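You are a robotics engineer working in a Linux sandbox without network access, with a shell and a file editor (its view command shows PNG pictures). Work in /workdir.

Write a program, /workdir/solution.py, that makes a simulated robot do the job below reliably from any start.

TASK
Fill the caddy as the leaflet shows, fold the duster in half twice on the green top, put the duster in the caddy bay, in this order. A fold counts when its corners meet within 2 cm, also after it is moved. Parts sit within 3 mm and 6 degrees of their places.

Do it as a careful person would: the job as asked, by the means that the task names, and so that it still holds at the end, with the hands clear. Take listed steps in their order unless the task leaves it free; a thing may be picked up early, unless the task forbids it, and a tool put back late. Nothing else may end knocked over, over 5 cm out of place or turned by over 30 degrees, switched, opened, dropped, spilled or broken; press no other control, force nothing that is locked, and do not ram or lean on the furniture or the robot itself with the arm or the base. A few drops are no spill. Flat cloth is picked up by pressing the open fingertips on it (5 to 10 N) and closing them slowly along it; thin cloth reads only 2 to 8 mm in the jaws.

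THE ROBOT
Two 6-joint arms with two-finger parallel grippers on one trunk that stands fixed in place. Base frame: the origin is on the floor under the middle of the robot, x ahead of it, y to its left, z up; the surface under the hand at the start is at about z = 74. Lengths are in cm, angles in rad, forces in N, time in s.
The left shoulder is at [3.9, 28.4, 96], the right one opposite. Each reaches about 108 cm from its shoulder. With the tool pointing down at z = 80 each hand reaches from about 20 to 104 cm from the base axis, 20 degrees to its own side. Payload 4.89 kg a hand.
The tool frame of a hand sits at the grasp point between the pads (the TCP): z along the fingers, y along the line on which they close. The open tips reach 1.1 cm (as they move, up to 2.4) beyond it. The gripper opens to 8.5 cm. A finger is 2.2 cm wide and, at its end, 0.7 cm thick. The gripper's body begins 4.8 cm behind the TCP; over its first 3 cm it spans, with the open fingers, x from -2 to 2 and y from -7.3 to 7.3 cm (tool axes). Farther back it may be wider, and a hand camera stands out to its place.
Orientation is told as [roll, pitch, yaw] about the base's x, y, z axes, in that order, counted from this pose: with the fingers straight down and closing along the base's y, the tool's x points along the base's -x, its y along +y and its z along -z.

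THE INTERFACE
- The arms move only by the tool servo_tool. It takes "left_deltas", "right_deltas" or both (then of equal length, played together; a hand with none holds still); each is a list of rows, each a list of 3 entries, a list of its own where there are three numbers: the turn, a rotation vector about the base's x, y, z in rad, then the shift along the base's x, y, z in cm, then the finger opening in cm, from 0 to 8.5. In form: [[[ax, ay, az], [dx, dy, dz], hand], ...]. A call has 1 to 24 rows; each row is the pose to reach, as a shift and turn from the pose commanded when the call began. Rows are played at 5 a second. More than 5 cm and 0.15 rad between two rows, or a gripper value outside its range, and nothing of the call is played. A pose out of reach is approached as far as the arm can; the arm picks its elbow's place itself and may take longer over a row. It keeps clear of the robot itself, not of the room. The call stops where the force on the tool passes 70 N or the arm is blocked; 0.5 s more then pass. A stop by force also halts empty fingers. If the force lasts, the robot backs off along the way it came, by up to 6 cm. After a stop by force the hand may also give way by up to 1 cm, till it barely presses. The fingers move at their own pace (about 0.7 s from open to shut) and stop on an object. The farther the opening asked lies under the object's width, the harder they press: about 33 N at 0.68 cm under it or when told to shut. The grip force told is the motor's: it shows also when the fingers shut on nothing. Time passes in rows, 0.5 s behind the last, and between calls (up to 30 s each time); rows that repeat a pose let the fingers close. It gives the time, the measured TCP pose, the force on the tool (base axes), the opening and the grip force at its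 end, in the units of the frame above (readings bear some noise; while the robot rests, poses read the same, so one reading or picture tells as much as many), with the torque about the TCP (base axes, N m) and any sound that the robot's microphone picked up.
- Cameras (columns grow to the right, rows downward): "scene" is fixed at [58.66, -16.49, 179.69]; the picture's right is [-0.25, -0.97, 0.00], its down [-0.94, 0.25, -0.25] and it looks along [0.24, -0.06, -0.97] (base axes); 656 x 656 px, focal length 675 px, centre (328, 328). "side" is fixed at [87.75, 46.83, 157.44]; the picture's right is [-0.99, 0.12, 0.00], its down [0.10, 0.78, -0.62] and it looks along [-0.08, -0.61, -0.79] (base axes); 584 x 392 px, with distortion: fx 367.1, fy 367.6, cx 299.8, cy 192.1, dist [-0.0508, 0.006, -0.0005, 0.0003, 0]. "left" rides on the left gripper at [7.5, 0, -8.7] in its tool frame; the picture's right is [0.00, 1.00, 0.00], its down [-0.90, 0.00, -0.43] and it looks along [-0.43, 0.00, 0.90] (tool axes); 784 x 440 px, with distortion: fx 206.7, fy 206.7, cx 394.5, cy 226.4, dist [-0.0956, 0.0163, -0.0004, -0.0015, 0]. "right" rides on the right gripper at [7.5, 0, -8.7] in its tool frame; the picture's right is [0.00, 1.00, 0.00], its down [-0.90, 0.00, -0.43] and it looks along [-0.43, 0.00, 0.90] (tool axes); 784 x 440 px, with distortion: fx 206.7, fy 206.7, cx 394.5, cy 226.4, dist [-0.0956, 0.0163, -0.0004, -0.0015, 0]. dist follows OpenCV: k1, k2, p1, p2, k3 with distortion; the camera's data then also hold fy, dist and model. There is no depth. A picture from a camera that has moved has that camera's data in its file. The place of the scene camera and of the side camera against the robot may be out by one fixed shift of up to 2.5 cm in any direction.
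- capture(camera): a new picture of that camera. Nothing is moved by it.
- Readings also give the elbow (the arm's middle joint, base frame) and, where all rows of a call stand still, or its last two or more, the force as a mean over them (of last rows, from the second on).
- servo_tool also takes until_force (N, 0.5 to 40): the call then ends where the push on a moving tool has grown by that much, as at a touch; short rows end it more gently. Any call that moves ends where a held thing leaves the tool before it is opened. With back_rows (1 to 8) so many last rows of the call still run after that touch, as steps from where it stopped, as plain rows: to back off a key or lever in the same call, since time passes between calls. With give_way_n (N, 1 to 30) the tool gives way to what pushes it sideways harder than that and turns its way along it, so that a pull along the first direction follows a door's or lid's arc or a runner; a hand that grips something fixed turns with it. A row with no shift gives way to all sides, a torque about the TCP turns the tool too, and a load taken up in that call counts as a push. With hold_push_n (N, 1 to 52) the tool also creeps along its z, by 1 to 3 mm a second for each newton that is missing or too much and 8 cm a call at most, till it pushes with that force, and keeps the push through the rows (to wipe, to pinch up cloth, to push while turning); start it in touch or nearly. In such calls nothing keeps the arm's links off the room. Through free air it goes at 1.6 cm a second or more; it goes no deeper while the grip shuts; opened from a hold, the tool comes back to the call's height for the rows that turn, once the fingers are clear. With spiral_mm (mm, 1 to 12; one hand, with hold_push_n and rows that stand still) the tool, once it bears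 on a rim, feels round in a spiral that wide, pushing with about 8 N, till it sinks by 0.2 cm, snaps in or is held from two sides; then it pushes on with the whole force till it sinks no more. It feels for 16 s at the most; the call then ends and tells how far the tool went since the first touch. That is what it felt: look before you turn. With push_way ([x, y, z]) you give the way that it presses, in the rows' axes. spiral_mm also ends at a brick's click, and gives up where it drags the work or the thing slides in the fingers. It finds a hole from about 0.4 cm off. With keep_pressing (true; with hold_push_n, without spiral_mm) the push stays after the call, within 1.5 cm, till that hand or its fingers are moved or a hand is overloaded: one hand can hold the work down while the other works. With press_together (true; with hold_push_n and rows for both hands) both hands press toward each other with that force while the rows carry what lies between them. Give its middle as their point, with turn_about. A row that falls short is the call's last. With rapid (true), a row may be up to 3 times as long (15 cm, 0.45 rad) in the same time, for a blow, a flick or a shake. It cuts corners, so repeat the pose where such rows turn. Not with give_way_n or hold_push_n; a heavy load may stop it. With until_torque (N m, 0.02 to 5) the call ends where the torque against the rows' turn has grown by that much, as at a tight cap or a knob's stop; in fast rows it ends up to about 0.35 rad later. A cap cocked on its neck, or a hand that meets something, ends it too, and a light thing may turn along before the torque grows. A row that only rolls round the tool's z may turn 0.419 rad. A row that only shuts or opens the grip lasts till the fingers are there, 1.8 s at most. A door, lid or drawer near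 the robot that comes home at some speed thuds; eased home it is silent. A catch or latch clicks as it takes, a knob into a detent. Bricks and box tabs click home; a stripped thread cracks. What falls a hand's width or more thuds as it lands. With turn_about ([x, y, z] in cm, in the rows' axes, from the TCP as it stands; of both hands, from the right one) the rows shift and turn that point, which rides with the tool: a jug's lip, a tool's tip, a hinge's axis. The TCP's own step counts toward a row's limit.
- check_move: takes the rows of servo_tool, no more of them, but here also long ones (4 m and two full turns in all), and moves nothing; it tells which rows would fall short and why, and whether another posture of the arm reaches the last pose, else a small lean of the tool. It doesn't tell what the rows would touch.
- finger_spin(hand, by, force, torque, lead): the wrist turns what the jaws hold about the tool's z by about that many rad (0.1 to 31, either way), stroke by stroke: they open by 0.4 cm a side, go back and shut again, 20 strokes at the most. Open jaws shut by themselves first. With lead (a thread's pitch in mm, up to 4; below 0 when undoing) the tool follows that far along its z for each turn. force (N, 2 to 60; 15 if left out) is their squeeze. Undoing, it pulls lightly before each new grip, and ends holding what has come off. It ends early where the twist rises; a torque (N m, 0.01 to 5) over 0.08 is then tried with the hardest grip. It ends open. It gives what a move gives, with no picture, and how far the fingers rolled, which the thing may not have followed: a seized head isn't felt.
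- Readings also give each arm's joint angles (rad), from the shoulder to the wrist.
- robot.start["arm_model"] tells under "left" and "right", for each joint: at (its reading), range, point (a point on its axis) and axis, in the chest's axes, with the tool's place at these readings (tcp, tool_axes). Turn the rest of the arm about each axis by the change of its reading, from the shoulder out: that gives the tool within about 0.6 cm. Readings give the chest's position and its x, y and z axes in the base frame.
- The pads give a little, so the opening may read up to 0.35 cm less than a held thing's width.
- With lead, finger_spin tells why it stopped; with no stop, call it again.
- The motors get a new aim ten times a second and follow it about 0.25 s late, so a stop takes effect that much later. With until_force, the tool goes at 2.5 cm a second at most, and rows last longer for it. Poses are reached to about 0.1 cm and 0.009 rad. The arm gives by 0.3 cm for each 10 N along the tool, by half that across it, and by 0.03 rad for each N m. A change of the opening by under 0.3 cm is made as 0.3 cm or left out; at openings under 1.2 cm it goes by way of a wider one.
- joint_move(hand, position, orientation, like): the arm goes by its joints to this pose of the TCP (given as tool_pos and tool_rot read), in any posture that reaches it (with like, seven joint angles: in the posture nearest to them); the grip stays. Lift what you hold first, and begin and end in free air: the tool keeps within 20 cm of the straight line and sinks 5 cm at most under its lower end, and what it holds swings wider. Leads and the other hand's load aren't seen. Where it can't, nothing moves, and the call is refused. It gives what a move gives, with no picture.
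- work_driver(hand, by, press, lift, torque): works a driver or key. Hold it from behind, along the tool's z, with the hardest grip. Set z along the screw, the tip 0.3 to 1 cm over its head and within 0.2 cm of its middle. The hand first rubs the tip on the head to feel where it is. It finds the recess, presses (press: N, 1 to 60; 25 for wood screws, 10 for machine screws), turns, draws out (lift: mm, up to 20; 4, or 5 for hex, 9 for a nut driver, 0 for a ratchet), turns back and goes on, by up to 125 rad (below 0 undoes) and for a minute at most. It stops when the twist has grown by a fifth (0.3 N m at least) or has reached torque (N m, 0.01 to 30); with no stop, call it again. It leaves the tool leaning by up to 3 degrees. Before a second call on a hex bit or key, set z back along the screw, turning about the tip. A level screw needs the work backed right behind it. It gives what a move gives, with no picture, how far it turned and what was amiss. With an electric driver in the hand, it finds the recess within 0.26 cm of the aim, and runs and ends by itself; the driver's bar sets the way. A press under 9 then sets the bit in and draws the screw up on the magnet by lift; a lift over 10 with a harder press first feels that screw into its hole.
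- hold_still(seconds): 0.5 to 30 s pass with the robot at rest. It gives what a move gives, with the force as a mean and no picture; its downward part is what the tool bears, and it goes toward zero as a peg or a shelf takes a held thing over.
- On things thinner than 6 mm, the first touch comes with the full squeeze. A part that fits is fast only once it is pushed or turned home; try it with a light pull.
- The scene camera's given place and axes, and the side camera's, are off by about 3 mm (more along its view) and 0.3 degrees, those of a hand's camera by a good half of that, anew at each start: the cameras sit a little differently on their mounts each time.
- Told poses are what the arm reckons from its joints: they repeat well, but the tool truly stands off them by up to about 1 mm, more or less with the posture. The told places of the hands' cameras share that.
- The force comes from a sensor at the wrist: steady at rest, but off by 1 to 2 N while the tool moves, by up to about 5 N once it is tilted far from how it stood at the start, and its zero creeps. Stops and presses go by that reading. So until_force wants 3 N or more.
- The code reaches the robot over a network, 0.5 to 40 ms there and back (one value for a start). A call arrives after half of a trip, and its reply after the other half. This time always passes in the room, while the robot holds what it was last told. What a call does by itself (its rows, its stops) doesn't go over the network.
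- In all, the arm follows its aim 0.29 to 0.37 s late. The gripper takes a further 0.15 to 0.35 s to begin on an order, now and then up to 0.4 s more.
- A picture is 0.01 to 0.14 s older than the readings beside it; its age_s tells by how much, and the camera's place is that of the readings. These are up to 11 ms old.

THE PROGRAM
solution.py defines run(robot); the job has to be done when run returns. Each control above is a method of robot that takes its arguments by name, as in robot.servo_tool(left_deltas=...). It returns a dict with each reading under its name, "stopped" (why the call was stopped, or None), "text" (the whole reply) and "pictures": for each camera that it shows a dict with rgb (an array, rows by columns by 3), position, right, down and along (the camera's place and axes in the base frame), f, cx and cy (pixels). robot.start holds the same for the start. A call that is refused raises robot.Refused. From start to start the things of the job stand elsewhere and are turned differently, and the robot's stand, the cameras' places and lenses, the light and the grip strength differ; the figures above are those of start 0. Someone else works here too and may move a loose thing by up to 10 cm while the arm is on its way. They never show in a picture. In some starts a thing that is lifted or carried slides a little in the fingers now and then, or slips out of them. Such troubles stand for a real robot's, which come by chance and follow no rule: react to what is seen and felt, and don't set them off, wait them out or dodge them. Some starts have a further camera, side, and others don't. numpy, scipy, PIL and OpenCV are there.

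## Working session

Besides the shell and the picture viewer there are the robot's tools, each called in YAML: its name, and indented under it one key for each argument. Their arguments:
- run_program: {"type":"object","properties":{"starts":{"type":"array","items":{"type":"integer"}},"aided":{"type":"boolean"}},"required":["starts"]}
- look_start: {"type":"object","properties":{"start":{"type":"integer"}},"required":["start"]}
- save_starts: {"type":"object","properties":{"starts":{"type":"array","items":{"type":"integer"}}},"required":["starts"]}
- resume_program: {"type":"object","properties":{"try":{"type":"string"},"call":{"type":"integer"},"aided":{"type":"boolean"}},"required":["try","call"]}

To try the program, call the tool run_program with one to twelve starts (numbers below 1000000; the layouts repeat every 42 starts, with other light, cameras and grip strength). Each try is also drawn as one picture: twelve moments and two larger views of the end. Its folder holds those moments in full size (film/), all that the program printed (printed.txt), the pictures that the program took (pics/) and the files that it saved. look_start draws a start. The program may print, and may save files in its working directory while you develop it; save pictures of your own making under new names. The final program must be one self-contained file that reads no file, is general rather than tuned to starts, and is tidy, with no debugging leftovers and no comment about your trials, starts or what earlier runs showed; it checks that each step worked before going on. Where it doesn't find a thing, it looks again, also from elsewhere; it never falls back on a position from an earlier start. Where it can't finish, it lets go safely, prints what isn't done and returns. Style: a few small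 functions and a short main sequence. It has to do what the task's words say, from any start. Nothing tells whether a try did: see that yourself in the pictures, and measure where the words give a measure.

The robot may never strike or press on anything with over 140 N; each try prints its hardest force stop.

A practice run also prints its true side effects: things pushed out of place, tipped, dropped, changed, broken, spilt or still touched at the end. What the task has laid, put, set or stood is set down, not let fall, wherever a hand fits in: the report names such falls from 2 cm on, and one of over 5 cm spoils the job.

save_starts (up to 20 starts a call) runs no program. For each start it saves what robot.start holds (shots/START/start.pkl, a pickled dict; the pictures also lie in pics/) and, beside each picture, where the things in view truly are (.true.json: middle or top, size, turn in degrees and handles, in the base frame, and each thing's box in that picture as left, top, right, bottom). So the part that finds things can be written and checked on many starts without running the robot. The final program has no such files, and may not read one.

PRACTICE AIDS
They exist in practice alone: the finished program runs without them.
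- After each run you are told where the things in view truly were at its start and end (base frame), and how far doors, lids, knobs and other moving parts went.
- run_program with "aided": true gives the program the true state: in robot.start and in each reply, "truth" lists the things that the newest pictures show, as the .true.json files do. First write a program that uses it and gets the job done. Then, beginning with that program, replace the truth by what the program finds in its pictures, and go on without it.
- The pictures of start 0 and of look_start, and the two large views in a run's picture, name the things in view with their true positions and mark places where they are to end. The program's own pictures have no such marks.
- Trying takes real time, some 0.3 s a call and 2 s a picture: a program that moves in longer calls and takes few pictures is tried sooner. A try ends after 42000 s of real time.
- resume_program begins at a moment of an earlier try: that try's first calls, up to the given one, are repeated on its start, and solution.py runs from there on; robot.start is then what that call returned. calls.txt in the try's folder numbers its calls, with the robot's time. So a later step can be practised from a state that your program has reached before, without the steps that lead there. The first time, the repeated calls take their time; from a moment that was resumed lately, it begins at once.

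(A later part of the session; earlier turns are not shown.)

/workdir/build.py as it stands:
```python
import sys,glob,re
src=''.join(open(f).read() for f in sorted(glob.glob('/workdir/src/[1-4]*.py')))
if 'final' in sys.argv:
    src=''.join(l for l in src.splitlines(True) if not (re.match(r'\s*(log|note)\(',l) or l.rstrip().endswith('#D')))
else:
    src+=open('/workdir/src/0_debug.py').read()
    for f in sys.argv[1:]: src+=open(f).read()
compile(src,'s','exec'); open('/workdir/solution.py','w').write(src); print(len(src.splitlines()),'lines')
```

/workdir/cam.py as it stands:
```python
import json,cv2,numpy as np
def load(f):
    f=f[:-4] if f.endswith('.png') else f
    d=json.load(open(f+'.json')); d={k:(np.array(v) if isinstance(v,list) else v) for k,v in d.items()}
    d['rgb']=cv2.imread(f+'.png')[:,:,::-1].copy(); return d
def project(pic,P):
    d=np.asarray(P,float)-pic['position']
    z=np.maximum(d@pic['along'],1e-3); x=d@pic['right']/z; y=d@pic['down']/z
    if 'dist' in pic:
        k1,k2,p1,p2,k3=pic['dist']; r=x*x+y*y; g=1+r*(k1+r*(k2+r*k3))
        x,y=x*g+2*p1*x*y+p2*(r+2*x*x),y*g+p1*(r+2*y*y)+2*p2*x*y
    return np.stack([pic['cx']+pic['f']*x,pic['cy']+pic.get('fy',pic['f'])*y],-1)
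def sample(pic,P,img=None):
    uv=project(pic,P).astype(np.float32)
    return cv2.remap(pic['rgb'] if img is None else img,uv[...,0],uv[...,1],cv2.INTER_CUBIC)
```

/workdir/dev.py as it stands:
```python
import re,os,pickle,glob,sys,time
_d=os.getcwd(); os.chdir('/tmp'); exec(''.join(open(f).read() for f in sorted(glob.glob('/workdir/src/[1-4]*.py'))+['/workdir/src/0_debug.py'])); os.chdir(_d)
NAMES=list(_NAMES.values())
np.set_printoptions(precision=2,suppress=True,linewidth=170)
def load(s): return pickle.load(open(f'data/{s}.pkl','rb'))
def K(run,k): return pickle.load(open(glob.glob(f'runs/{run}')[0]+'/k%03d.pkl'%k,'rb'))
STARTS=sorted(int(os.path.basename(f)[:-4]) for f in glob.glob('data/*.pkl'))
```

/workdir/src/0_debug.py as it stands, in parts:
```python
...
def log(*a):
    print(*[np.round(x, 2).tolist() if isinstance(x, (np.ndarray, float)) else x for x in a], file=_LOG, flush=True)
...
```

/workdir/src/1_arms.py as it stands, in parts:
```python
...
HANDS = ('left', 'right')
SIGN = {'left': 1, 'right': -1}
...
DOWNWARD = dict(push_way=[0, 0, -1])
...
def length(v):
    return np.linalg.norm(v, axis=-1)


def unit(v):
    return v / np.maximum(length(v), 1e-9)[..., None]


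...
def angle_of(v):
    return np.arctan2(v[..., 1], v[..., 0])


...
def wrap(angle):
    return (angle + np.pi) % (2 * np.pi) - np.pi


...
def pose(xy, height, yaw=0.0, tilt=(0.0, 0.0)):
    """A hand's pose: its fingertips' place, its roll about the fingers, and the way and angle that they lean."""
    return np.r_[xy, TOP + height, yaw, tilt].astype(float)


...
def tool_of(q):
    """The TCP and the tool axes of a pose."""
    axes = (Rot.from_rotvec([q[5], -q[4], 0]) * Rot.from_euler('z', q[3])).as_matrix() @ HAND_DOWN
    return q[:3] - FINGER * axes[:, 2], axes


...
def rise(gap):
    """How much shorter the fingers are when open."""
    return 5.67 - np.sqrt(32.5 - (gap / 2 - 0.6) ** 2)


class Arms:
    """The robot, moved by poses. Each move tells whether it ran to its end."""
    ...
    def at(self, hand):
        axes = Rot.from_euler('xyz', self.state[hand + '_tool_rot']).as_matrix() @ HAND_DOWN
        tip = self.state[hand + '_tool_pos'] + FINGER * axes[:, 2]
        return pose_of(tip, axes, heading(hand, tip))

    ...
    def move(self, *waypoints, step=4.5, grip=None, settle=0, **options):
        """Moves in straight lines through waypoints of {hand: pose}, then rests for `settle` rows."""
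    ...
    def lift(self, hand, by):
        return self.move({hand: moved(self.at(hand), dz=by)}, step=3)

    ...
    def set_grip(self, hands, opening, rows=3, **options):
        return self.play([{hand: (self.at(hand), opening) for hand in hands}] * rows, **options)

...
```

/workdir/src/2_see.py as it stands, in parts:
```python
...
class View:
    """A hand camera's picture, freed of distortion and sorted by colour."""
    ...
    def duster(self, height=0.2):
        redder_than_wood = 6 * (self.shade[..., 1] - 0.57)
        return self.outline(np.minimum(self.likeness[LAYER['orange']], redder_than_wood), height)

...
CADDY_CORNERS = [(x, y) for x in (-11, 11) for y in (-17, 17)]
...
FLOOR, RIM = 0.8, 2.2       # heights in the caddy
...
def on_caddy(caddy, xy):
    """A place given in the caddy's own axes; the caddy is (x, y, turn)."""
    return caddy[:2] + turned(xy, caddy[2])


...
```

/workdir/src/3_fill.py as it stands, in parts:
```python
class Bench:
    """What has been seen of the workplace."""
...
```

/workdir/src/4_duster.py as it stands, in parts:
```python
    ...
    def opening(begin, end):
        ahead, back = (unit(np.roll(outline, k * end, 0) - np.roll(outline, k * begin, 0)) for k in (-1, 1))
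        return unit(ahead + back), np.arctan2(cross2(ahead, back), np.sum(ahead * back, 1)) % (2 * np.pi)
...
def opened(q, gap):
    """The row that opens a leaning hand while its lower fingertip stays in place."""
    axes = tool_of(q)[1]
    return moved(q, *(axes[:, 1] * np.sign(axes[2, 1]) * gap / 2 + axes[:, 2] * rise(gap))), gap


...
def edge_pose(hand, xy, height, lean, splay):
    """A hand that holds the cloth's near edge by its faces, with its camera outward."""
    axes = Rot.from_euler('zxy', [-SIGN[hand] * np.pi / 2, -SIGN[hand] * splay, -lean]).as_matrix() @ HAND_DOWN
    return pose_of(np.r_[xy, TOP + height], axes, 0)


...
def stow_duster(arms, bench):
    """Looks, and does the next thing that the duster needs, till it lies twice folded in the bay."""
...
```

```bash
cd /workdir && for s in 22 23; do grep capture runs/048_start$s/calls.txt | tail -23 | head -6 | tr '\n' ';'; ls runs/048_start$s/pics/*.png | tail -23 | head -6 | xargs -n1 basename | tr '\n' ' '; echo; done; cat runs/048_start22/pics/$(ls runs/048_start22/pics | grep json | tail -1) | tr -d ' \n' | cut -c1-400; cat > zp.py <<'E'
import sys,json,glob,cv2,numpy as np
ims=[]
for a in sys.argv[1:]:
    run,p,ks=a.split(':'); p=np.array(eval(p)); fs=sorted(glob.glob(f'runs/{run}/pics/*.png'))
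    for k in eval('['+ks+']'):
        j=json.load(open(fs[k][:-3]+'json')); im=cv2.imread(fs[k]); L=np.array([[j['f'],0,j['cx']],[0,j['fy'],j['cy']],[0,0,1]])
        im=cv2.undistort(im,L,np.array(j['dist'])); s=L@np.array([j['right'],j['down'],j['along']])@(p-j['position'])
        n=int(14*j['f']/s[2]); im=cv2.getRectSubPix(im,(n,n),(s[0]/s[2],s[1]/s[2]))
        ims.append(cv2.resize(im,(200,200),interpolation=cv2.INTER_CUBIC))
n=min(len(ims),5); ims+=[ims[0]*0]*(-len(ims)%n)
cv2.imwrite('v/m.png',np.vstack([np.hstack(ims[i:i+n]) for i in range(0,len(ims),n)]))
E
python zp.py 048_start22:77,-43,75:-19,-18,-14,-11,-2 048_start23:82,-58,75:-19,-18,-14,-11,-2
```

```text
343 669.9 s capture;344 670.0 s capture;351 684.9 s capture;359 702.9 s capture;378 751.0 s capture;381 754.1 s capture;392_left.png 393_right.png 400_left.png 409_left.png 429_right.png 432_right.png 
386 799.1 s capture;387 799.3 s capture;394 814.2 s capture;402 829.7 s capture;421 878.2 s capture;424 881.2 s capture;437_left.png 438_right.png 445_left.png 454_left.png 474_right.png 477_right.png 
{"position":[66.83,-22.04,97.1],"right":[0.0091,0.9999,-0.0007],"down":[0.9046,-0.008,0.4264],"along":[0.4264,-0.0044,-0.9046],"f":206.7,"cx":394.5,"cy":226.4,"fy":206.7,"dist":[-0.0956,0.0163,-0.0004,-0.0015,0],"model":"radial","age_s":0.094}
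```

View /workdir/v/m.png

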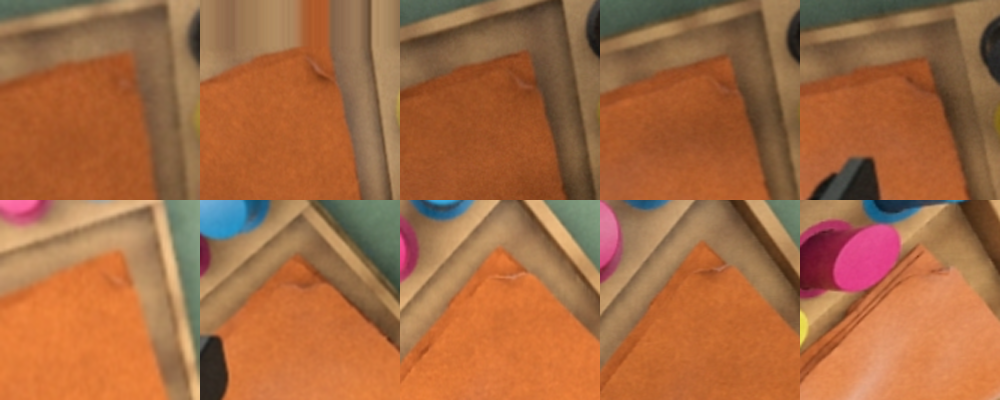

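```bash
cd /workdir && cat > t27.py <<'E'
exec(open('dev.py').read())
import json
from cam import sample
ims=[]
for run in ('048_start22','048_start23'):
    fs=sorted(glob.glob(f'runs/{run}/pics/*.png'))
    for k in (-24,-21,-20):
        j={a:np.array(b) if isinstance(b,list) else b for a,b in json.load(open(fs[k][:-3]+'json')).items()}; j['rgb']=cv2.imread(fs[k])[:,:,::-1].copy()
        c=View(j).duster().mean(0); u,w=np.meshgrid(16-np.arange(200)*.16,16-np.arange(200)*.16)
        im=sample(j,np.stack([c[0]+w,c[1]+u,0*u+74.4],-1))[:,:,::-1].astype(float); ims.append(np.uint8(np.clip(im+2*(cv2.GaussianBlur(im,(0,0),1)-cv2.GaussianBlur(im,(0,0),5)),0,255)))
cv2.imwrite('v/m.png',np.hstack(ims))
E
python t27.py; for r in 042_start12 042_start10 042_start17 044_start2; do grep "folds [12]" runs/$r/log.txt | sed 's/k .*None//'; done
```

```text
round 6 folds 1  [[62.6,-12.6,74.1],[63.7,16.1,74.1],[63.3,16.5,74.3],[63.3,-12.7,75.2]] 0.51
round 7 folds 2  [[63.2,8.9,74.3],[63.3,8.2,74.3],[63.2,9.2,74.1],[63.4,8.4,75.6]] 0.27
round 8 folds 2  [[79.4,-41.0,75.3],[79.3,-41.4,75.1],[78.9,-40.7,74.9],[79.9,-41.1,76.3]] 0.26
round 6 folds 1  [[57.7,16.6,74.1],[58.1,16.8,74.5],[58.7,-12.6,74.2],[58.8,-12.9,74.1]] 0.52
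round 7 folds 2  [[58.0,11.0,74.3],[58.1,11.0,74.1],[59.1,11.9,74.3],[58.6,11.7,74.3]] 0.28
round 8 folds 2  [[64.8,-56.8,75.0],[64.9,-56.6,74.9],[65.7,-56.0,75.3],[65.3,-56.3,75.1]] 0.27
round 3 folds 1  [[62.4,17.4,74.1],[62.1,16.5,74.1],[64.4,-12.8,74.1],[63.0,-12.2,74.1]] 0.53
round 4 folds 2  [[62.7,8.6,74.2],[63.1,8.4,74.3],[62.5,7.4,74.4],[63.2,8.6,74.4]] 0.27
round 5 folds 2  [[62.8,-45.1,74.9],[63.2,-45.0,75.1],[63.1,-46.3,75.2],[63.7,-44.9,75.3]] 0.27
round 7 folds 1  [[62.9,16.6,74.1],[63.5,16.8,74.2],[63.5,-12.4,74.2],[63.8,-13.1,74.1]] 0.52
round 8 folds 2  [[63.2,13.6,74.3],[63.4,13.4,74.1],[64.2,13.5,74.5],[63.5,13.5,74.4]] 0.27
round 9 folds 2  [[81.4,-39.7,75.1],[81.5,-39.7,74.9],[82.4,-39.7,75.4],[81.7,-39.9,75.2]] 0.27
```

View /workdir/v/m.png

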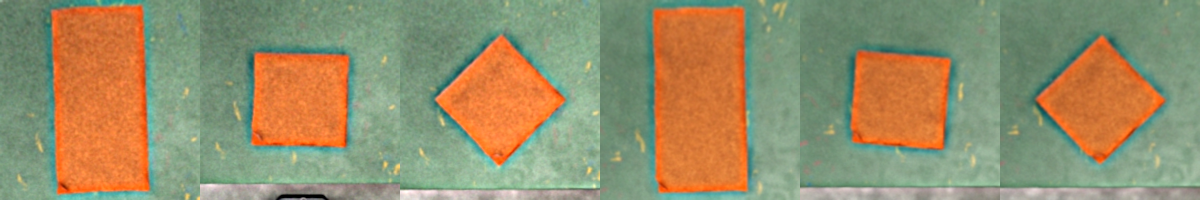

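```bash
cd /workdir && grep capture runs/048_start22/calls.txt | tail -30 | head -8 | tr '\n' ';'; cat > x5.py <<'E'

def run(robot):
    arms, bench = Arms(robot), Bench()
    t = {t['name']: t for t in robot.capture(camera='scene')['truth']}
    bench.front = t['green top']['top'][0] - 36 if 'top' in t['green top'] else t['green top']['centre'][0] - 36
    bench.caddy = np.r_[t['caddy']['centre'][:2], np.radians(t['caddy']['yaw'])]
    bench.duster = np.array(t['duster']['centre'][:2])
    bench.lane = max(2, on_caddy(bench.caddy, CADDY_CORNERS)[:, 1].max() + 24)
    play, n = arms.play, [0]

    def watched(rows, **o):
        ok = play(rows, **o)
        if len(rows[0]) == 2:
            n[0] += 1
            r = robot.capture(camera='left')
            cv2.imwrite('w%02d.png' % n[0], r['pictures']['left']['rgb'][:, :, ::-1])
            d = [t for t in r['truth'] if t['name'] == 'duster']
            log('W', n[0], arms.at('left')[[0, 1, 2, 4]].round(1), arms.at('right')[1].round(1), arms.opening('left'), d and str(d[0]['own_corners']).replace(' ', ''))
        return ok
    arms.play = watched
    log('FILLED', bench.front)
    stow_duster(arms, bench)
    log('DONE')
E
python build.py x5.py
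```

```text
260 483.7 s capture;286 545.5 s capture;294 562.9 s capture;311 601.2 s capture;312 601.4 s capture;319 615.8 s capture;327 632.1 s capture;343 669.9 s capture;1188 lines
```

resume_program:
  try: "048_start22"
  call: 286
  aided: true

```text
start 22: the program ran to its end; ended at 753 s after 121 calls; force stops 0; side effects: none; picture: runs/049_start22/film.png
truly, at the start (base frame, cm): caddy middle [81.8, -41.0, 75.1], turned -170.0 degrees; cyan ink pot middle [76.4, -12.2, 76.1], turned 160.0 degrees; magenta ink pot middle [69.6, -10.9, 76.1], turned -107.0 degrees; yellow ink pot middle [59.3, -13.3, 76.1], turned 28.0 degrees; black ink pot middle [82.6, 5.7, 76.1], turned 52.0 degrees; stand magnifier middle [80.0, -4.6, 76.4], turned 121.0 degrees; dropper bottle middle [61.9, -34.5, 77.5], turned -95.0 degrees; small dabber middle [62.0, -24.5, 76.6], turned -37.0 degrees; round proof stamp middle [90.5, 15.4, 76.5], turned -19.0 degrees; marking crayon middle [93.2, 4.1, 76.3], turned 51.0 degrees; duster middle [70.2, 23.3, 76.6], its own corners [[73.0, 26.0, 74.3], [78.9, 20.2, 76.4], [61.9, 21.2, 74.1], [64.2, 31.4, 74.1]], 20% lying open; green top top [87.0, -10.0, 74.0], turned -90.0 degrees; caddy bay top [82.8, -47.0, 74.8], turned -170.0 degrees
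truly, at the end (base frame, cm): caddy middle [81.8, -41.0, 75.1], turned -171.0 degrees; cyan ink pot middle [88.3, -32.7, 76.9], turned 123.0 degrees; magenta ink pot middle [83.2, -33.5, 76.9], turned -150.0 degrees; yellow ink pot middle [78.1, -34.4, 76.9], turned -19.0 degrees; black ink pot middle [72.9, -35.2, 76.9], turned 7.0 degrees; stand magnifier middle [87.7, -26.4, 77.2], turned 150.0 degrees; dropper bottle middle [82.9, -27.2, 78.3], turned -58.0 degrees; small dabber middle [79.2, -27.8, 77.4], turned -42.0 degrees; round proof stamp middle [71.2, -29.1, 77.3], turned -66.0 degrees; marking crayon middle [75.7, -28.3, 77.1], turned 31.0 degrees; duster middle [82.1, -46.1, 75.2], its own corners [[74.1, -40.7, 75.6], [73.9, -41.1, 75.3], [73.7, -40.9, 74.9], [76.0, -41.4, 76.4]], 27% lying open; green top top [87.0, -10.0, 74.0], turned -90.0 degrees; caddy bay top [82.8, -47.0, 74.8], turned -171.0 degrees
```

```bash
cd /workdir && grep "^W\|^round" runs/049_start22/log.txt | sed 's/k .*None//; s/, / /g' | cut -c1-130
```

```text
round 0 folds 0  [[55.8,-12.1,74.1],[76.1,-3.1,75.3],[90.3,9.0,74.1],[60.9,12.3,74.2]] 0.83
W 1 [50.4 15.0 79.1 0.8] -11.0 7.04 [[76.7,-13.4,74.1],[62.9,4.1,74.2],[49.4,17.0,72.8],[49.1,-12.5,73.3]]
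W 2 [50.4 14.9 73.1 0.8] -10.9 7.04 [[76.7,-13.4,74.1],[62.9,4.1,74.2],[49.4,17.0,72.8],[49.1,-12.5,73.3]]
W 3 [53.6 15.0 76.6 0.8] -11.0 7.04 [[76.7,-13.4,74.1],[62.9,4.0,74.2],[49.1,16.6,75.8],[49.7,-11.5,77.2]]
W 4 [51.3 14.9 74.8 0.9] -11.0 0.2 [[76.8,-13.3,74.1],[62.8,4.2,74.2],[49.0,16.1,76.7],[51.0,-9.0,74.9]]
W 5 [60.7 14.9 97.9 0.2] -11.0 0.2 [[66.5,-12.3,74.1],[64.1,12.8,74.1],[60.1,16.2,100.9],[60.7,-8.9,98.4]]
W 6 [57.7 14.9 104.5 -0.0] -10.9 0.2 [[58.5,-12.6,77.6],[59.8,16.3,78.1],[57.7,16.1,107.6],[57.7,-8.9,104.9]]
W 7 [48.7 14.9 104.4 -0.0] -11.0 0.2 [[48.0,-12.7,77.5],[49.5,16.3,77.9],[48.7,16.1,107.5],[48.7,-9.0,104.8]]
W 8 [81.7 14.9 81.0 -0.2] -11.0 0.2 [[58.2,-12.6,74.2],[58.4,16.8,74.1],[82.3,16.1,84.1],[81.8,-9.0,81.4]]
W 9 [67.8 14.9 85.2 0.2] -10.9 0.2 [[58.2,-12.6,74.3],[58.4,16.8,74.1],[67.2,16.1,88.3],[67.9,-8.9,85.6]]
W 10 [61.4 15.2 75.0 0.8] -11.1 0.2 [[58.3,-12.6,74.4],[58.4,16.8,74.1],[59.2,16.5,77.3],[60.9,-9.1,75.4]]
W 11 [62.3 15.3 75.8 0.8] -11.1 2.41 [[58.3,-12.6,74.3],[58.5,16.8,74.1],[59.3,16.2,77.7],[61.3,-9.2,76.8]]
W 12 [62.4 19.8 79.9 0.8] -15.6 2.41 [[58.3,-12.6,74.2],[58.5,16.8,74.1],[58.3,17.1,74.1],[59.1,-11.1,75.6]]
W 13 [62.3 19.8 86.0 0.8] -15.6 2.41 [[58.3,-12.6,74.2],[58.5,16.8,74.1],[58.3,17.1,74.1],[59.1,-11.1,75.6]]
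round 1 folds 1  [[58.3,-12.6,74.2],[58.5,16.8,74.1],[58.3,17.1,74.1],[59.1,-11.1,75.6]] 0.52
W 14 [50.1 7.3 79.2 0.8] -3.3 7.04 [[48.8,9.5,73.5],[78.2,9.3,74.1],[78.5,9.4,74.1],[50.1,8.6,75.5]]
W 15 [50.1 7.4 73.1 0.8] -3.4 7.04 [[48.8,9.5,73.5],[78.2,9.3,74.1],[78.5,9.4,74.1],[50.1,8.6,75.5]]
W 16 [53.4 7.3 76.6 0.8] -3.3 7.04 [[49.3,9.3,76.0],[78.2,9.3,74.1],[78.5,9.4,74.1],[51.3,8.4,76.3]]
W 17 [51.1 7.5 74.7 0.8] -3.5 0.37 [[49.6,9.4,75.8],[78.0,8.8,74.1],[78.4,9.0,74.1],[51.1,8.0,74.7]]
W 18 [60.5 7.5 98.0 0.2] -3.5 0.31 [[60.0,9.3,100.0],[67.3,8.9,74.1],[68.0,9.1,74.1],[60.6,8.0,97.9]]
W 19 [57.4 7.5 104.5 0.0] -3.5 0.31 [[57.3,9.3,106.5],[58.7,8.1,76.9],[59.6,8.5,76.6],[57.4,7.9,104.3]]
W 20 [48.5 7.5 104.4 0.0] -3.5 0.31 [[48.4,9.3,106.4],[48.4,7.9,76.8],[49.3,8.3,76.5],[48.5,7.9,104.3]]
W 21 [81.4 7.6 81.1 -0.2] -3.5 0.31 [[81.7,9.4,83.1],[57.4,8.7,74.6],[56.9,9.0,74.5],[81.4,8.0,80.9]]
W 22 [67.6 7.4 85.2 0.2] -3.5 0.31 [[67.1,9.3,87.2],[57.4,8.7,74.6],[56.9,9.0,74.5],[67.7,7.9,85.1]]
W 23 [59.7 7.4 75.1 0.7] -4.1 0.37 [[58.4,9.3,76.4],[57.5,8.7,74.6],[57.0,9.0,74.5],[59.8,7.8,75.1]]
W 24 [60.6 7.4 75.8 0.7] -4.0 2.35 [[58.6,9.2,76.7],[57.9,8.8,74.4],[57.4,9.1,74.3],[60.5,8.1,76.4]]
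W 25 [60.6 12.0 79.8 0.7] -8.5 2.35 [[57.8,9.7,74.7],[57.9,9.3,74.4],[57.5,9.5,74.3],[59.5,8.6,75.7]]
W 26 [60.6 12.0 86.0 0.7] -8.5 2.35 [[57.8,9.7,74.7],[57.9,9.3,74.4],[57.5,9.5,74.3],[59.5,8.6,75.7]]
round 2 folds 2  [[57.8,9.7,74.7],[57.9,9.3,74.4],[57.5,9.5,74.3],[59.5,8.6,75.7]] 0.27
round 3 folds 2  [[74.1,-40.7,75.6],[73.9,-41.1,75.3],[73.7,-40.9,74.9],[76.0,-41.4,76.4]] 0.27
```

```bash
cd /workdir && grep capture runs/049_start22/calls.txt | awk '$1>280' | head -8 | tr '\n' ';'; cat > x6.py <<'E'

def run(robot):
    arms = Arms(robot); front = 51.0; ims = []
    places = {h: arms.at(h)[1] for h in HANDS}

    def row(out, height, gap):
        return {hand: opened(edge_pose(hand, [front + 0.3 - out, y], height, 0.85, 0), gap) for hand, y in places.items()}

    def watch(tag):
        r = robot.capture(camera='right')
        ims.append(r['pictures']['right']['rgb'][130:330, 330:570, ::-1])
        log(tag, *[str(t['own_corners']).replace(' ', '') for t in r['truth'] if t['name'] == 'duster'])
    watch('start')
    for stop in ((0.55, -3.3), (0.55, -2.5), (0.55, -1.7), (0.55, -0.9), (0.5, -0.2), (0.5, 0.5)):
        arms.move({h: q for h, (q, _) in row(*stop, 7).items()}, step=1.2, grip=7)
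        watch(stop)
    for gap in (5, 3, 0):
        arms.play([row(0, 0.6, g) for g in (gap + 1, gap, gap)])
        watch(gap)
    cv2.imwrite('w.png', np.vstack([np.hstack(ims[:5]), np.hstack(ims[5:])]))
E
python build.py x6.py
```

```text
286 545.5 s capture;287 545.5 s capture;289 547.0 s capture;297 564.3 s capture;306 582.6 s capture;308 585.9 s capture;310 588.2 s capture;312 590.6 s capture;1185 lines
```

resume_program:
  try: "049_start22"
  call: 308
  aided: true

```text
start 22: the program ran to its end; ended at 597 s after 19 calls; force stops 0; side effects: proof cloth is still touched; picture: runs/050_start22/film.png
truly, at the start (base frame, cm): caddy middle [81.8, -41.0, 75.1], turned -170.0 degrees; cyan ink pot middle [76.4, -12.2, 76.1], turned 160.0 degrees; magenta ink pot middle [69.6, -10.9, 76.1], turned -107.0 degrees; yellow ink pot middle [59.3, -13.3, 76.1], turned 28.0 degrees; black ink pot middle [82.6, 5.7, 76.1], turned 52.0 degrees; stand magnifier middle [80.0, -4.6, 76.4], turned 121.0 degrees; dropper bottle middle [61.9, -34.5, 77.5], turned -95.0 degrees; small dabber middle [62.0, -24.5, 76.6], turned -37.0 degrees; round proof stamp middle [90.5, 15.4, 76.5], turned -19.0 degrees; marking crayon middle [93.2, 4.1, 76.3], turned 51.0 degrees; duster middle [70.2, 23.3, 76.6], its own corners [[73.0, 26.0, 74.3], [78.9, 20.2, 76.4], [61.9, 21.2, 74.1], [64.2, 31.4, 74.1]], 20% lying open; green top top [87.0, -10.0, 74.0], turned -90.0 degrees; caddy bay top [82.8, -47.0, 74.8], turned -170.0 degrees
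truly, at the end (base frame, cm): caddy middle [81.8, -41.0, 75.1], turned -171.0 degrees; cyan ink pot middle [88.3, -32.7, 76.9], turned 123.0 degrees; magenta ink pot middle [83.2, -33.5, 76.9], turned -150.0 degrees; yellow ink pot middle [78.1, -34.4, 76.9], turned -19.0 degrees; black ink pot middle [72.9, -35.2, 76.9], turned 7.0 degrees; stand magnifier middle [87.7, -26.4, 77.2], turned 150.0 degrees; dropper bottle middle [82.9, -27.2, 78.3], turned -58.0 degrees; small dabber middle [79.2, -27.8, 77.4], turned -42.0 degrees; round proof stamp middle [71.2, -29.1, 77.3], turned -66.0 degrees; marking crayon middle [75.7, -28.3, 77.1], turned 31.0 degrees; duster middle [62.3, 1.4, 74.3], its own corners [[76.8, -13.4, 74.1], [62.9, 4.1, 74.2], [49.2, 16.4, 76.6], [49.3, -11.9, 76.4]], 85% lying open; green top top [87.0, -10.0, 74.0], turned -90.0 degrees; caddy bay top [82.8, -47.0, 74.8], turned -171.0 degrees
```

```bash
cd /workdir && cut -d'[' -f1,5- runs/050_start22/log.txt; cp runs/050_start22/w.png v/m.png
```

```text
start [49.4,17.0,72.8],[49.1,-12.5,73.3]]
(0.55, -3.3) [49.4,17.0,72.8],[49.1,-12.5,73.2]]
(0.55, -2.5) [49.4,17.0,72.8],[49.0,-12.5,73.5]]
(0.55, -1.7) [49.2,16.8,73.5],[49.1,-12.4,74.9]]
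(0.55, -0.9) [48.9,16.6,74.5],[49.1,-12.2,75.5]]
(0.5, -0.2) [48.9,16.7,75.1],[49.4,-11.8,76.5]]
(0.5, 0.5) [49.1,16.6,76.0],[49.7,-11.6,77.1]]
5 [49.3,16.4,76.6],[50.1,-10.6,77.5]]
3 [49.3,16.4,76.5],[50.7,-10.3,77.7]]
0 [49.2,16.4,76.6],[49.3,-11.9,76.4]]
```

View /workdir/v/m.png

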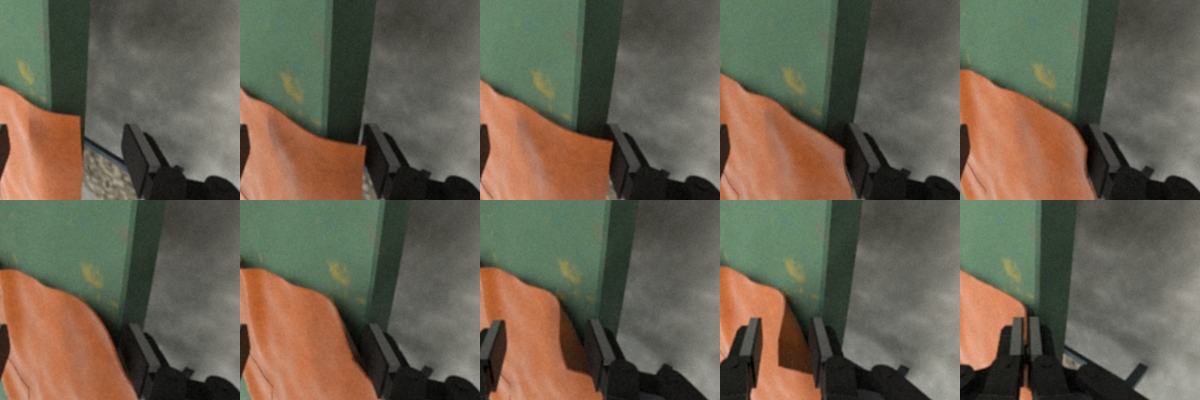

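```bash
cd /workdir && cat > x7.py <<'E'

def run(robot):
    arms = Arms(robot)

    def watch(tag):
        r = robot.capture(camera='right')
        log(tag, arms.at('right')[2], *[str(t['own_corners']).replace(' ', '') for t in r['truth'] if t['name'] == 'duster'])
        return [t for t in r['truth'] if t['name'] == 'duster'][0]
    d = watch('start'); corner = np.mean(d['own_corners'][:3], 0)[:2]; way = unit(corner - d['centre'][:2])
    yaw = wrap(2 * (angle_of(way) + np.pi / 2)) / 2

    def at(along, height):
        return {'right': pose(corner + along * way, FLOOR + height, yaw)}
    for force in (8, 25):
        arms.move(at(-6, 8), grip=0)
        arms.move(at(-6, 1.1), at(-1, 1.1), step=0.6, settle=2)
        watch('stroked')
        arms.move(at(-1, -0.3), step=0.2, until_force=4)
        arms.set_grip(['right'], 0, 12, hold_push_n=force, **DOWNWARD)
        watch('pressed')
        arms.lift('right', 6)
        watch('lifted')
    robot.hold_still(seconds=20)
    watch('later')
E
python build.py x7.py
```

```text
1189 lines
```

resume_program:
  try: "048_start22"
  call: 378
  aided: true

```text
start 22: the program ran to its end; ended at 798 s after 19 calls; force stops 0; side effects: none; picture: runs/051_start22/film.png
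truly, at the start (base frame, cm): caddy middle [81.8, -41.0, 75.1], turned -170.0 degrees; cyan ink pot middle [76.4, -12.2, 76.1], turned 160.0 degrees; magenta ink pot middle [69.6, -10.9, 76.1], turned -107.0 degrees; yellow ink pot middle [59.3, -13.3, 76.1], turned 28.0 degrees; black ink pot middle [82.6, 5.7, 76.1], turned 52.0 degrees; stand magnifier middle [80.0, -4.6, 76.4], turned 121.0 degrees; dropper bottle middle [61.9, -34.5, 77.5], turned -95.0 degrees; small dabber middle [62.0, -24.5, 76.6], turned -37.0 degrees; round proof stamp middle [90.5, 15.4, 76.5], turned -19.0 degrees; marking crayon middle [93.2, 4.1, 76.3], turned 51.0 degrees; duster middle [70.2, 23.3, 76.6], its own corners [[73.0, 26.0, 74.3], [78.9, 20.2, 76.4], [61.9, 21.2, 74.1], [64.2, 31.4, 74.1]], 20% lying open; green top top [87.0, -10.0, 74.0], turned -90.0 degrees; caddy bay top [82.8, -47.0, 74.8], turned -170.0 degrees
truly, at the end (base frame, cm): caddy middle [81.8, -41.0, 75.1], turned -170.0 degrees; cyan ink pot middle [88.3, -32.7, 76.9], turned 123.0 degrees; magenta ink pot middle [83.2, -33.5, 76.9], turned -150.0 degrees; yellow ink pot middle [78.1, -34.4, 76.9], turned -19.0 degrees; black ink pot middle [72.9, -35.2, 76.9], turned 7.0 degrees; stand magnifier middle [87.7, -26.4, 77.2], turned 150.0 degrees; dropper bottle middle [82.9, -27.2, 78.3], turned -58.0 degrees; small dabber middle [79.2, -27.8, 77.4], turned -42.0 degrees; round proof stamp middle [71.2, -29.1, 77.3], turned -66.0 degrees; marking crayon middle [75.7, -28.3, 77.1], turned 31.0 degrees; duster middle [82.1, -46.3, 75.4], its own corners [[74.0, -40.9, 75.3], [74.0, -41.5, 75.1], [73.8, -41.1, 74.9], [75.1, -41.0, 76.3]], 26% lying open; green top top [87.0, -10.0, 74.0], turned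 -90.0 degrees; caddy bay top [82.8, -47.0, 74.8], turned -170.0 degrees; leaflet middle [107.4, -16.4, 87.3], turned -90.0 degrees; proof paper carton middle [114.0, -58.0, 76.5], turned -93.0 degrees
```

```bash
cd /workdir && cat runs/051_start22/log.txt
```

```text
start 105.92 [[73.9,-40.9,75.3],[73.9,-41.5,75.1],[73.8,-41.0,74.9],[75.9,-41.6,76.4]]
stroked 75.87 [[73.9,-40.9,75.3],[73.9,-41.5,75.1],[73.8,-41.0,74.9],[74.8,-40.7,75.7]]
pressed 75.21 [[74.0,-40.9,75.0],[74.0,-41.5,74.9],[73.8,-41.0,74.8],[74.8,-40.7,75.1]]
lifted 80.86 [[74.0,-40.9,75.3],[74.0,-41.5,75.1],[73.8,-41.0,74.9],[75.1,-40.9,76.3]]
stroked 75.85 [[74.0,-40.9,75.3],[74.0,-41.5,75.1],[73.8,-41.0,74.9],[74.8,-40.7,75.7]]
pressed 75.15 [[74.0,-40.9,74.9],[74.0,-41.5,74.9],[73.9,-41.0,74.8],[74.8,-40.7,75.0]]
lifted 79.95 [[74.0,-40.9,75.3],[74.0,-41.5,75.1],[73.8,-41.1,74.9],[75.1,-41.0,76.3]]
later 79.95 [[74.0,-40.9,75.3],[74.0,-41.5,75.1],[73.8,-41.1,74.9],[75.1,-41.0,76.3]]
```

```bash
cd /workdir && cat > x6.py <<'E'

def run(robot):
    arms = Arms(robot); front = 51.0
    places = {h: arms.at(h)[1] for h in HANDS}

    def watch(tag):
        r = robot.capture(camera='right')
        c = np.array([t['own_corners'] for t in r['truth'] if t['name'] == 'duster'][0])[2:]
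        out = []
        for h, p in zip(HANDS, c):
            q = arms.at(h); a = tool_of(q)[1]; n = a[:, 1] * np.sign(a[2, 1]); g = arms.opening(h)
            tip = q[:3] - n * g / 2 - a[:, 2] * rise(g)
            out.append(np.round([-(p - tip) @ a[:, 2], (p - tip) @ n, SIGN[h] * (p - tip)[1]], 1))
        log(tag, 'depth/off/out', *out, 'F', np.round(length(np.array([arms.state[h + '_wrist_force'] for h in HANDS]))))
    for lean, top in ((1.2, 0.8), (1.2, 0.8), (1.05, 0.7), (0.85, 0.6)):
        def row(out, height, gap):
            return {hand: opened(edge_pose(hand, [front + 0.3 - out, y], height, lean, 0), gap) for hand, y in places.items()}

        def through(*stops):
            return [{hand: q for hand, (q, _) in row(*stop, 7).items()} for stop in stops]
        log(lean, arms.move(*through((3.8, -3), (0.55, -3.3), (0.55, -3.3), (0.5, top - 0.1)), step=1.2, grip=7))
        watch('up')
        arms.play([row(0, top, g) for g in (6, 5, 4, 3, 2, 1, 0, 0)])
        watch('shut')
        arms.play([row(0, top, g) for g in (1, 2, 3, 4, 5, 6, 7)])
        arms.move(*through((0.5, top), (0.55, -3.3), (3.8, -3)), step=1.2)
    arms.move(*through((3.8, 12)), step=1.2)
    for lane in (2, 12):
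        for half in (5.5, 4.7):
            for height in (12, -3):
                ok = arms.move({h: opened(edge_pose(h, [front - 3.8, lane + SIGN[h] * half], height, 1.2, 0.25), 7)[0] for h in HANDS}, step=2)
                log(lane, half, height, ok, arms.at('left'), arms.at('right')) if height < 0 or not ok else None
E
python build.py x6.py
```

```text
1197 lines
```

resume_program:
  try: "049_start22"
  call: 308
  aided: true

```text
start 22: the program ran to its end; ended at 641 s after 33 calls; force stops 0; side effects: none; picture: runs/052_start22/film.png
truly, at the start (base frame, cm): caddy middle [81.8, -41.0, 75.1], turned -170.0 degrees; cyan ink pot middle [76.4, -12.2, 76.1], turned 160.0 degrees; magenta ink pot middle [69.6, -10.9, 76.1], turned -107.0 degrees; yellow ink pot middle [59.3, -13.3, 76.1], turned 28.0 degrees; black ink pot middle [82.6, 5.7, 76.1], turned 52.0 degrees; stand magnifier middle [80.0, -4.6, 76.4], turned 121.0 degrees; dropper bottle middle [61.9, -34.5, 77.5], turned -95.0 degrees; small dabber middle [62.0, -24.5, 76.6], turned -37.0 degrees; round proof stamp middle [90.5, 15.4, 76.5], turned -19.0 degrees; marking crayon middle [93.2, 4.1, 76.3], turned 51.0 degrees; duster middle [70.2, 23.3, 76.6], its own corners [[73.0, 26.0, 74.3], [78.9, 20.2, 76.4], [61.9, 21.2, 74.1], [64.2, 31.4, 74.1]], 20% lying open; green top top [87.0, -10.0, 74.0], turned -90.0 degrees; caddy bay top [82.8, -47.0, 74.8], turned -170.0 degrees
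truly, at the end (base frame, cm): caddy middle [81.8, -41.0, 75.1], turned -171.0 degrees; cyan ink pot middle [88.3, -32.7, 76.9], turned 123.0 degrees; magenta ink pot middle [83.2, -33.5, 76.9], turned -150.0 degrees; yellow ink pot middle [78.1, -34.4, 76.9], turned -19.0 degrees; black ink pot middle [72.9, -35.2, 76.9], turned 7.0 degrees; stand magnifier middle [87.7, -26.4, 77.2], turned 150.0 degrees; dropper bottle middle [82.9, -27.2, 78.3], turned -58.0 degrees; small dabber middle [79.2, -27.8, 77.4], turned -42.0 degrees; round proof stamp middle [71.2, -29.1, 77.3], turned -66.0 degrees; marking crayon middle [75.7, -28.3, 77.1], turned 31.0 degrees; duster middle [62.2, 1.5, 74.1], its own corners [[76.7, -13.3, 74.1], [62.8, 4.2, 74.2], [49.0, 16.6, 72.9], [49.4, -11.0, 74.8]], 84% lying open; green top top [87.0, -10.0, 74.0], turned -90.0 degrees; caddy bay top [82.8, -47.0, 74.8], turned -171.0 degrees
```

```bash
cd /workdir && cat runs/052_start22/log.txt; cat t16.py
```

```text
1.2 True
up depth/off/out [2.0, -0.1, 1.8] [2.1, 0.8, 1.2] F [4.0, 2.0]
shut depth/off/out [2.1, 0.1, 1.6] [0.4, 0.2, -1.1] F [5.0, 1.0]
1.2 True
up depth/off/out [2.0, -0.1, 1.7] [0.9, 1.7, -0.3] F [4.0, 2.0]
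shut depth/off/out [1.8, 0.1, 1.4] [0.0, 0.2, -1.6] F [5.0, 1.0]
1.05 True
up depth/off/out [1.7, -0.0, 1.6] [0.9, 1.6, -0.5] F [4.0, 2.0]
shut depth/off/out [2.2, 0.0, 1.6] [-0.1, 0.1, -1.8] F [4.0, 1.0]
0.85 True
up depth/off/out [1.8, -0.1, 1.6] [0.9, 1.5, -0.8] F [3.0, 1.0]
shut depth/off/out [2.8, 0.1, 1.2] [0.2, 0.2, -2.0] F [6.0, 1.0]
   SHORT [49.16, 7.31, 73.99, -1.74, 1.17, -0.32, 49.15, 7.34, 75.91, -1.74, 1.17, -0.33] [49.16, -3.31, 73.99, 1.74, 1.17, 0.32, 49.14, -3.33, 76.43, 1.74, 1.17, 0.32]
2 5.5 -3 False [49.15, 7.34, 75.91, -1.74, 1.17, -0.33] [49.14, -3.33, 76.43, 1.74, 1.17, 0.32]
   stopped in row 7 (left hand): the arm was blocked (arm near the other 
2 4.7 -3 False [49.21, 6.49, 79.87, -1.74, 1.17, -0.31] [49.2, -2.48, 79.98, 1.73, 1.18, 0.31]
   SHORT [49.16, 17.31, 73.99, -1.74, 1.17, -0.32, 49.25, 17.22, 84.08, -1.74, 1.17, -0.32] [49.16, 6.69, 73.99, 1.74, 1.17, 0.32, 49.17, 6.68, 83.42, 1.74, 1.17, 0.32]
12 5.5 -3 False [49.25, 17.22, 84.08, -1.74, 1.17, -0.32] [49.17, 6.68, 83.42, 1.74, 1.17, 0.32]
   SHORT [49.16, 16.51, 73.99, -1.74, 1.17, -0.32, 49.26, 16.43, 82.54, -1.74, 1.16, -0.32] [49.16, 7.49, 73.99, 1.74, 1.17, 0.32, 49.17, 7.55, 81.57, 1.74, 1.18, 0.32]
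12 4.7 -3 False [49.26, 16.43, 82.54, -1.74, 1.16, -0.32] [49.17, 7.55, 81.57, 1.74, 1.18, 0.32]
exec(open('dev.py').read())
for d in sys.argv[1:]:
    N=pickle.load(open(d+'/notes.pkl','rb')); out=[d[5:]]
    for i,n in enumerate(N):
        if n['tag'].startswith('round') and N[i-1]['tag']=='trail right' and not n['tag'].endswith('0') and n['own'] is not None:
            held=N[i-1]['own'][:,2]>80; c=n['own']
            if n['tag'].endswith('1'):
                top,bot=c[held],c[~held]; top,bot=top[top[:,1].argsort()],bot[bot[:,1].argsort()]
                out.append('F1 R%s L%s w%.1f'%((top[0]-bot[0]).round(1),(top[1]-bot[1]).round(1),rectangle(n['c'],0)[2][0]))
            else: out.append('F2 %s w%s'%((c[held].mean(0)-c[~held].mean(0)).round(1),rectangle(n['c'],0)[2].round(1)))
    c=N[-1]['own']; out.append('end %.1f'%length(c[:,None]-c).max()); out.append(rectangle(N[-1]['c'],0)[2].round(1))
    print(*out)
```

```bash
cd /workdir && python - <<'E'
import pickle,glob,numpy as np
for d in sorted(glob.glob('runs/0[2-4]*/notes.pkl')):
    N=[n for n in pickle.load(open(d,'rb')) if n['tag'].startswith('round') and n['own'] is not None]
    if len(N)<4 or not N[-3]['tag'].endswith('1'): continue
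    z=[np.round(n['own'][:,2]-74.1-0.8*(k==3),1) for k,n in enumerate(N[-4:])]
    if max(z[1].max(),z[2].max()-.2,z[3].max()-.2)>0.65: print(d[5:-10],*z)
    else: print('.',end='')
E
python t16.py runs/039_start{1,4,5,6,14,15,18} runs/04[01]* runs/042_start{8,10,11,12,13,16,17} runs/044* | sed 's/\[ */[/g; s/ *\]/]/g; s/  */ /g; s/_start/_/; s/ w[^ ]* F2/ F2/; s/ w\[.*end/ end/; s/ \[[0-9. ]*\]$//'
```

```text
034_start3 [0.7 0.1 0.4 0. ] [0.5 0.  0.2 0.5] [1.  0.3 0.2 0. ] [1.  0.3 0.2 0. ]
..038_start9 [0.  0.  0.3 0. ] [0.  0.7 0.8 0.7] [0.3 0.9 0.  0.2] [0.4 0.8 0.  0.1]
039_start1 [0.  0.  0.2 1.4] [0.  0.  0.9 0.6] [0.3 0.4 0.  0.1] [0.3 0.5 0.  0.1]
039_start14 [0.  0.  0.2 2.2] [0.  0.2 0.2 1.3] [0.2 0.4 0.  0.1] [0.5 0.6 0.  0.1]
039_start15 [0.  0.  0.8 0. ] [0.  0.2 1.1 0.4] [0.2 0.6 0.  0.1] [0.3 0.5 0.  0.1]
.039_start4 [0.  0.  1.  0.3] [0.  0.1 1.2 0. ] [0.3 0.4 0.  0.2] [0.3 0.4 0.  0.1]
.039_start6 [0.1 0.9 2.1 1.9] [0.3 1.1 0.1 0. ] [0.  1.4 0.9 0.2] [0.  1.3 0.4 0.4]
.041_start18 [2.4 0.3 0.3 0. ] [0.  0.4 0.5 0.2] [0.4 0.7 0.8 0.2] [0.5 0.8 0.9 0.3]
..042_start12 [0.  0.1 0.  1. ] [0.  0.  0.2 1.1] [0.2 0.2 0.  1.5] [0.4 0.2 0.  1.4]
.042_start16 [0.  0.1 1.3 0.3] [0.4 0.6 0.  0.4] [0.7 0.8 0.2 0. ] [0.7 0.9 0.2 0. ]
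......049_start22 [0.  1.2 0.  0.1] [0.1 0.  0.  1.5] [0.6 0.3 0.2 1.6] [0.7 0.4 0.  1.5]
039_1 F1 R[0.4 -0.5 0.] L[0.1 0.3 0.3] F2 [0.7 0.6 0.3] end 1.3
039_4 F1 R[-0.1 0.3 0.1] L[0.6 0.1 1.2] F2 [0.2 0.2 0.3] end 0.9
039_5 F1 R[0.2 0.3 0.2] L[0.2 0.3 0.1] F2 [0.7 0.6 0.2] end 1.3
039_6 F1 R[0.3 0.3 1.] L[-0.3 0.5 0.3] F2 [0.7 0.5 1.1] end 1.7
039_14 F1 R[0.1 0.4 0.2] L[2.4 1. -1.1] F2 [0.5 0.2 0.2] end 1.2
039_15 F1 R[0.5 0.3 0.2] L[0.5 -0.3 0.7] F2 [0.6 -0. 0.3] end 1.1
039_18 F1 R[0.1 0.3 0.2] L[0.5 0. 0.2] F2 [-0.1 0.2 0.3] end 0.7
040_2 F1 R[0.2 0. 0.2] L[0. 0. 0.4] F2 [0.4 0. 0.3] end 0.8
041_18 F1 R[0.5 0.1 0.1] L[0.5 -0.2 0.2] F2 [0.5 -0.1 0.4] end 0.9
042_8 F1 R[0.2 0.1 0.2] L[0.5 0.1 0.1] F2 [0.2 0.1 0.3] end 0.7
042_10 F1 R[-0.1 0.3 0.1] L[0.4 0.2 0.4] F2 [0.8 0.8 0.1] end 1.2
042_11 F1 R[0.1 0. 0.3] L[0. 0. 0.2] F2 [0.3 0.8 0.3] end 1.2
042_12 F1 R[0.7 -0.1 1.1] L[-0.4 0.4 0.2] F2 [0. -0. 0.8] end 1.8
042_13 F1 R[0.6 -0.3 0.3] L[-0.3 -0.2 0.3] F2 [0.3 0.4 0.2] end 0.7
042_16 F1 R[-1.1 0.2 -0.2] L[0.4 0.3 0.4] F2 [0.3 -0. 0.7] end 1.1
042_17 F1 R[-1.4 0.6 0.] L[0.3 0.9 0.] F2 [-0.1 -0.5 0.2] end 1.5
044_18 F1 R[0. -0.1 0.2] L[0.2 -0.1 0.1] F2 [0.4 0.5 0.3] end 0.9
044_19 F1 R[-0.2 0.1 0.2] L[0.4 0.3 0.1] F2 [0.3 0.2 0.3] end 0.9
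044_2 F1 R[-0.3 0.7 0.1] L[0.6 0.2 0.1] F2 [0.6 0. 0.3] end 1.0
044_8 F1 R[0. -0.2 0.2] L[0.3 0.1 0.2] F2 [0.2 0.2 0.4] end 0.8
```

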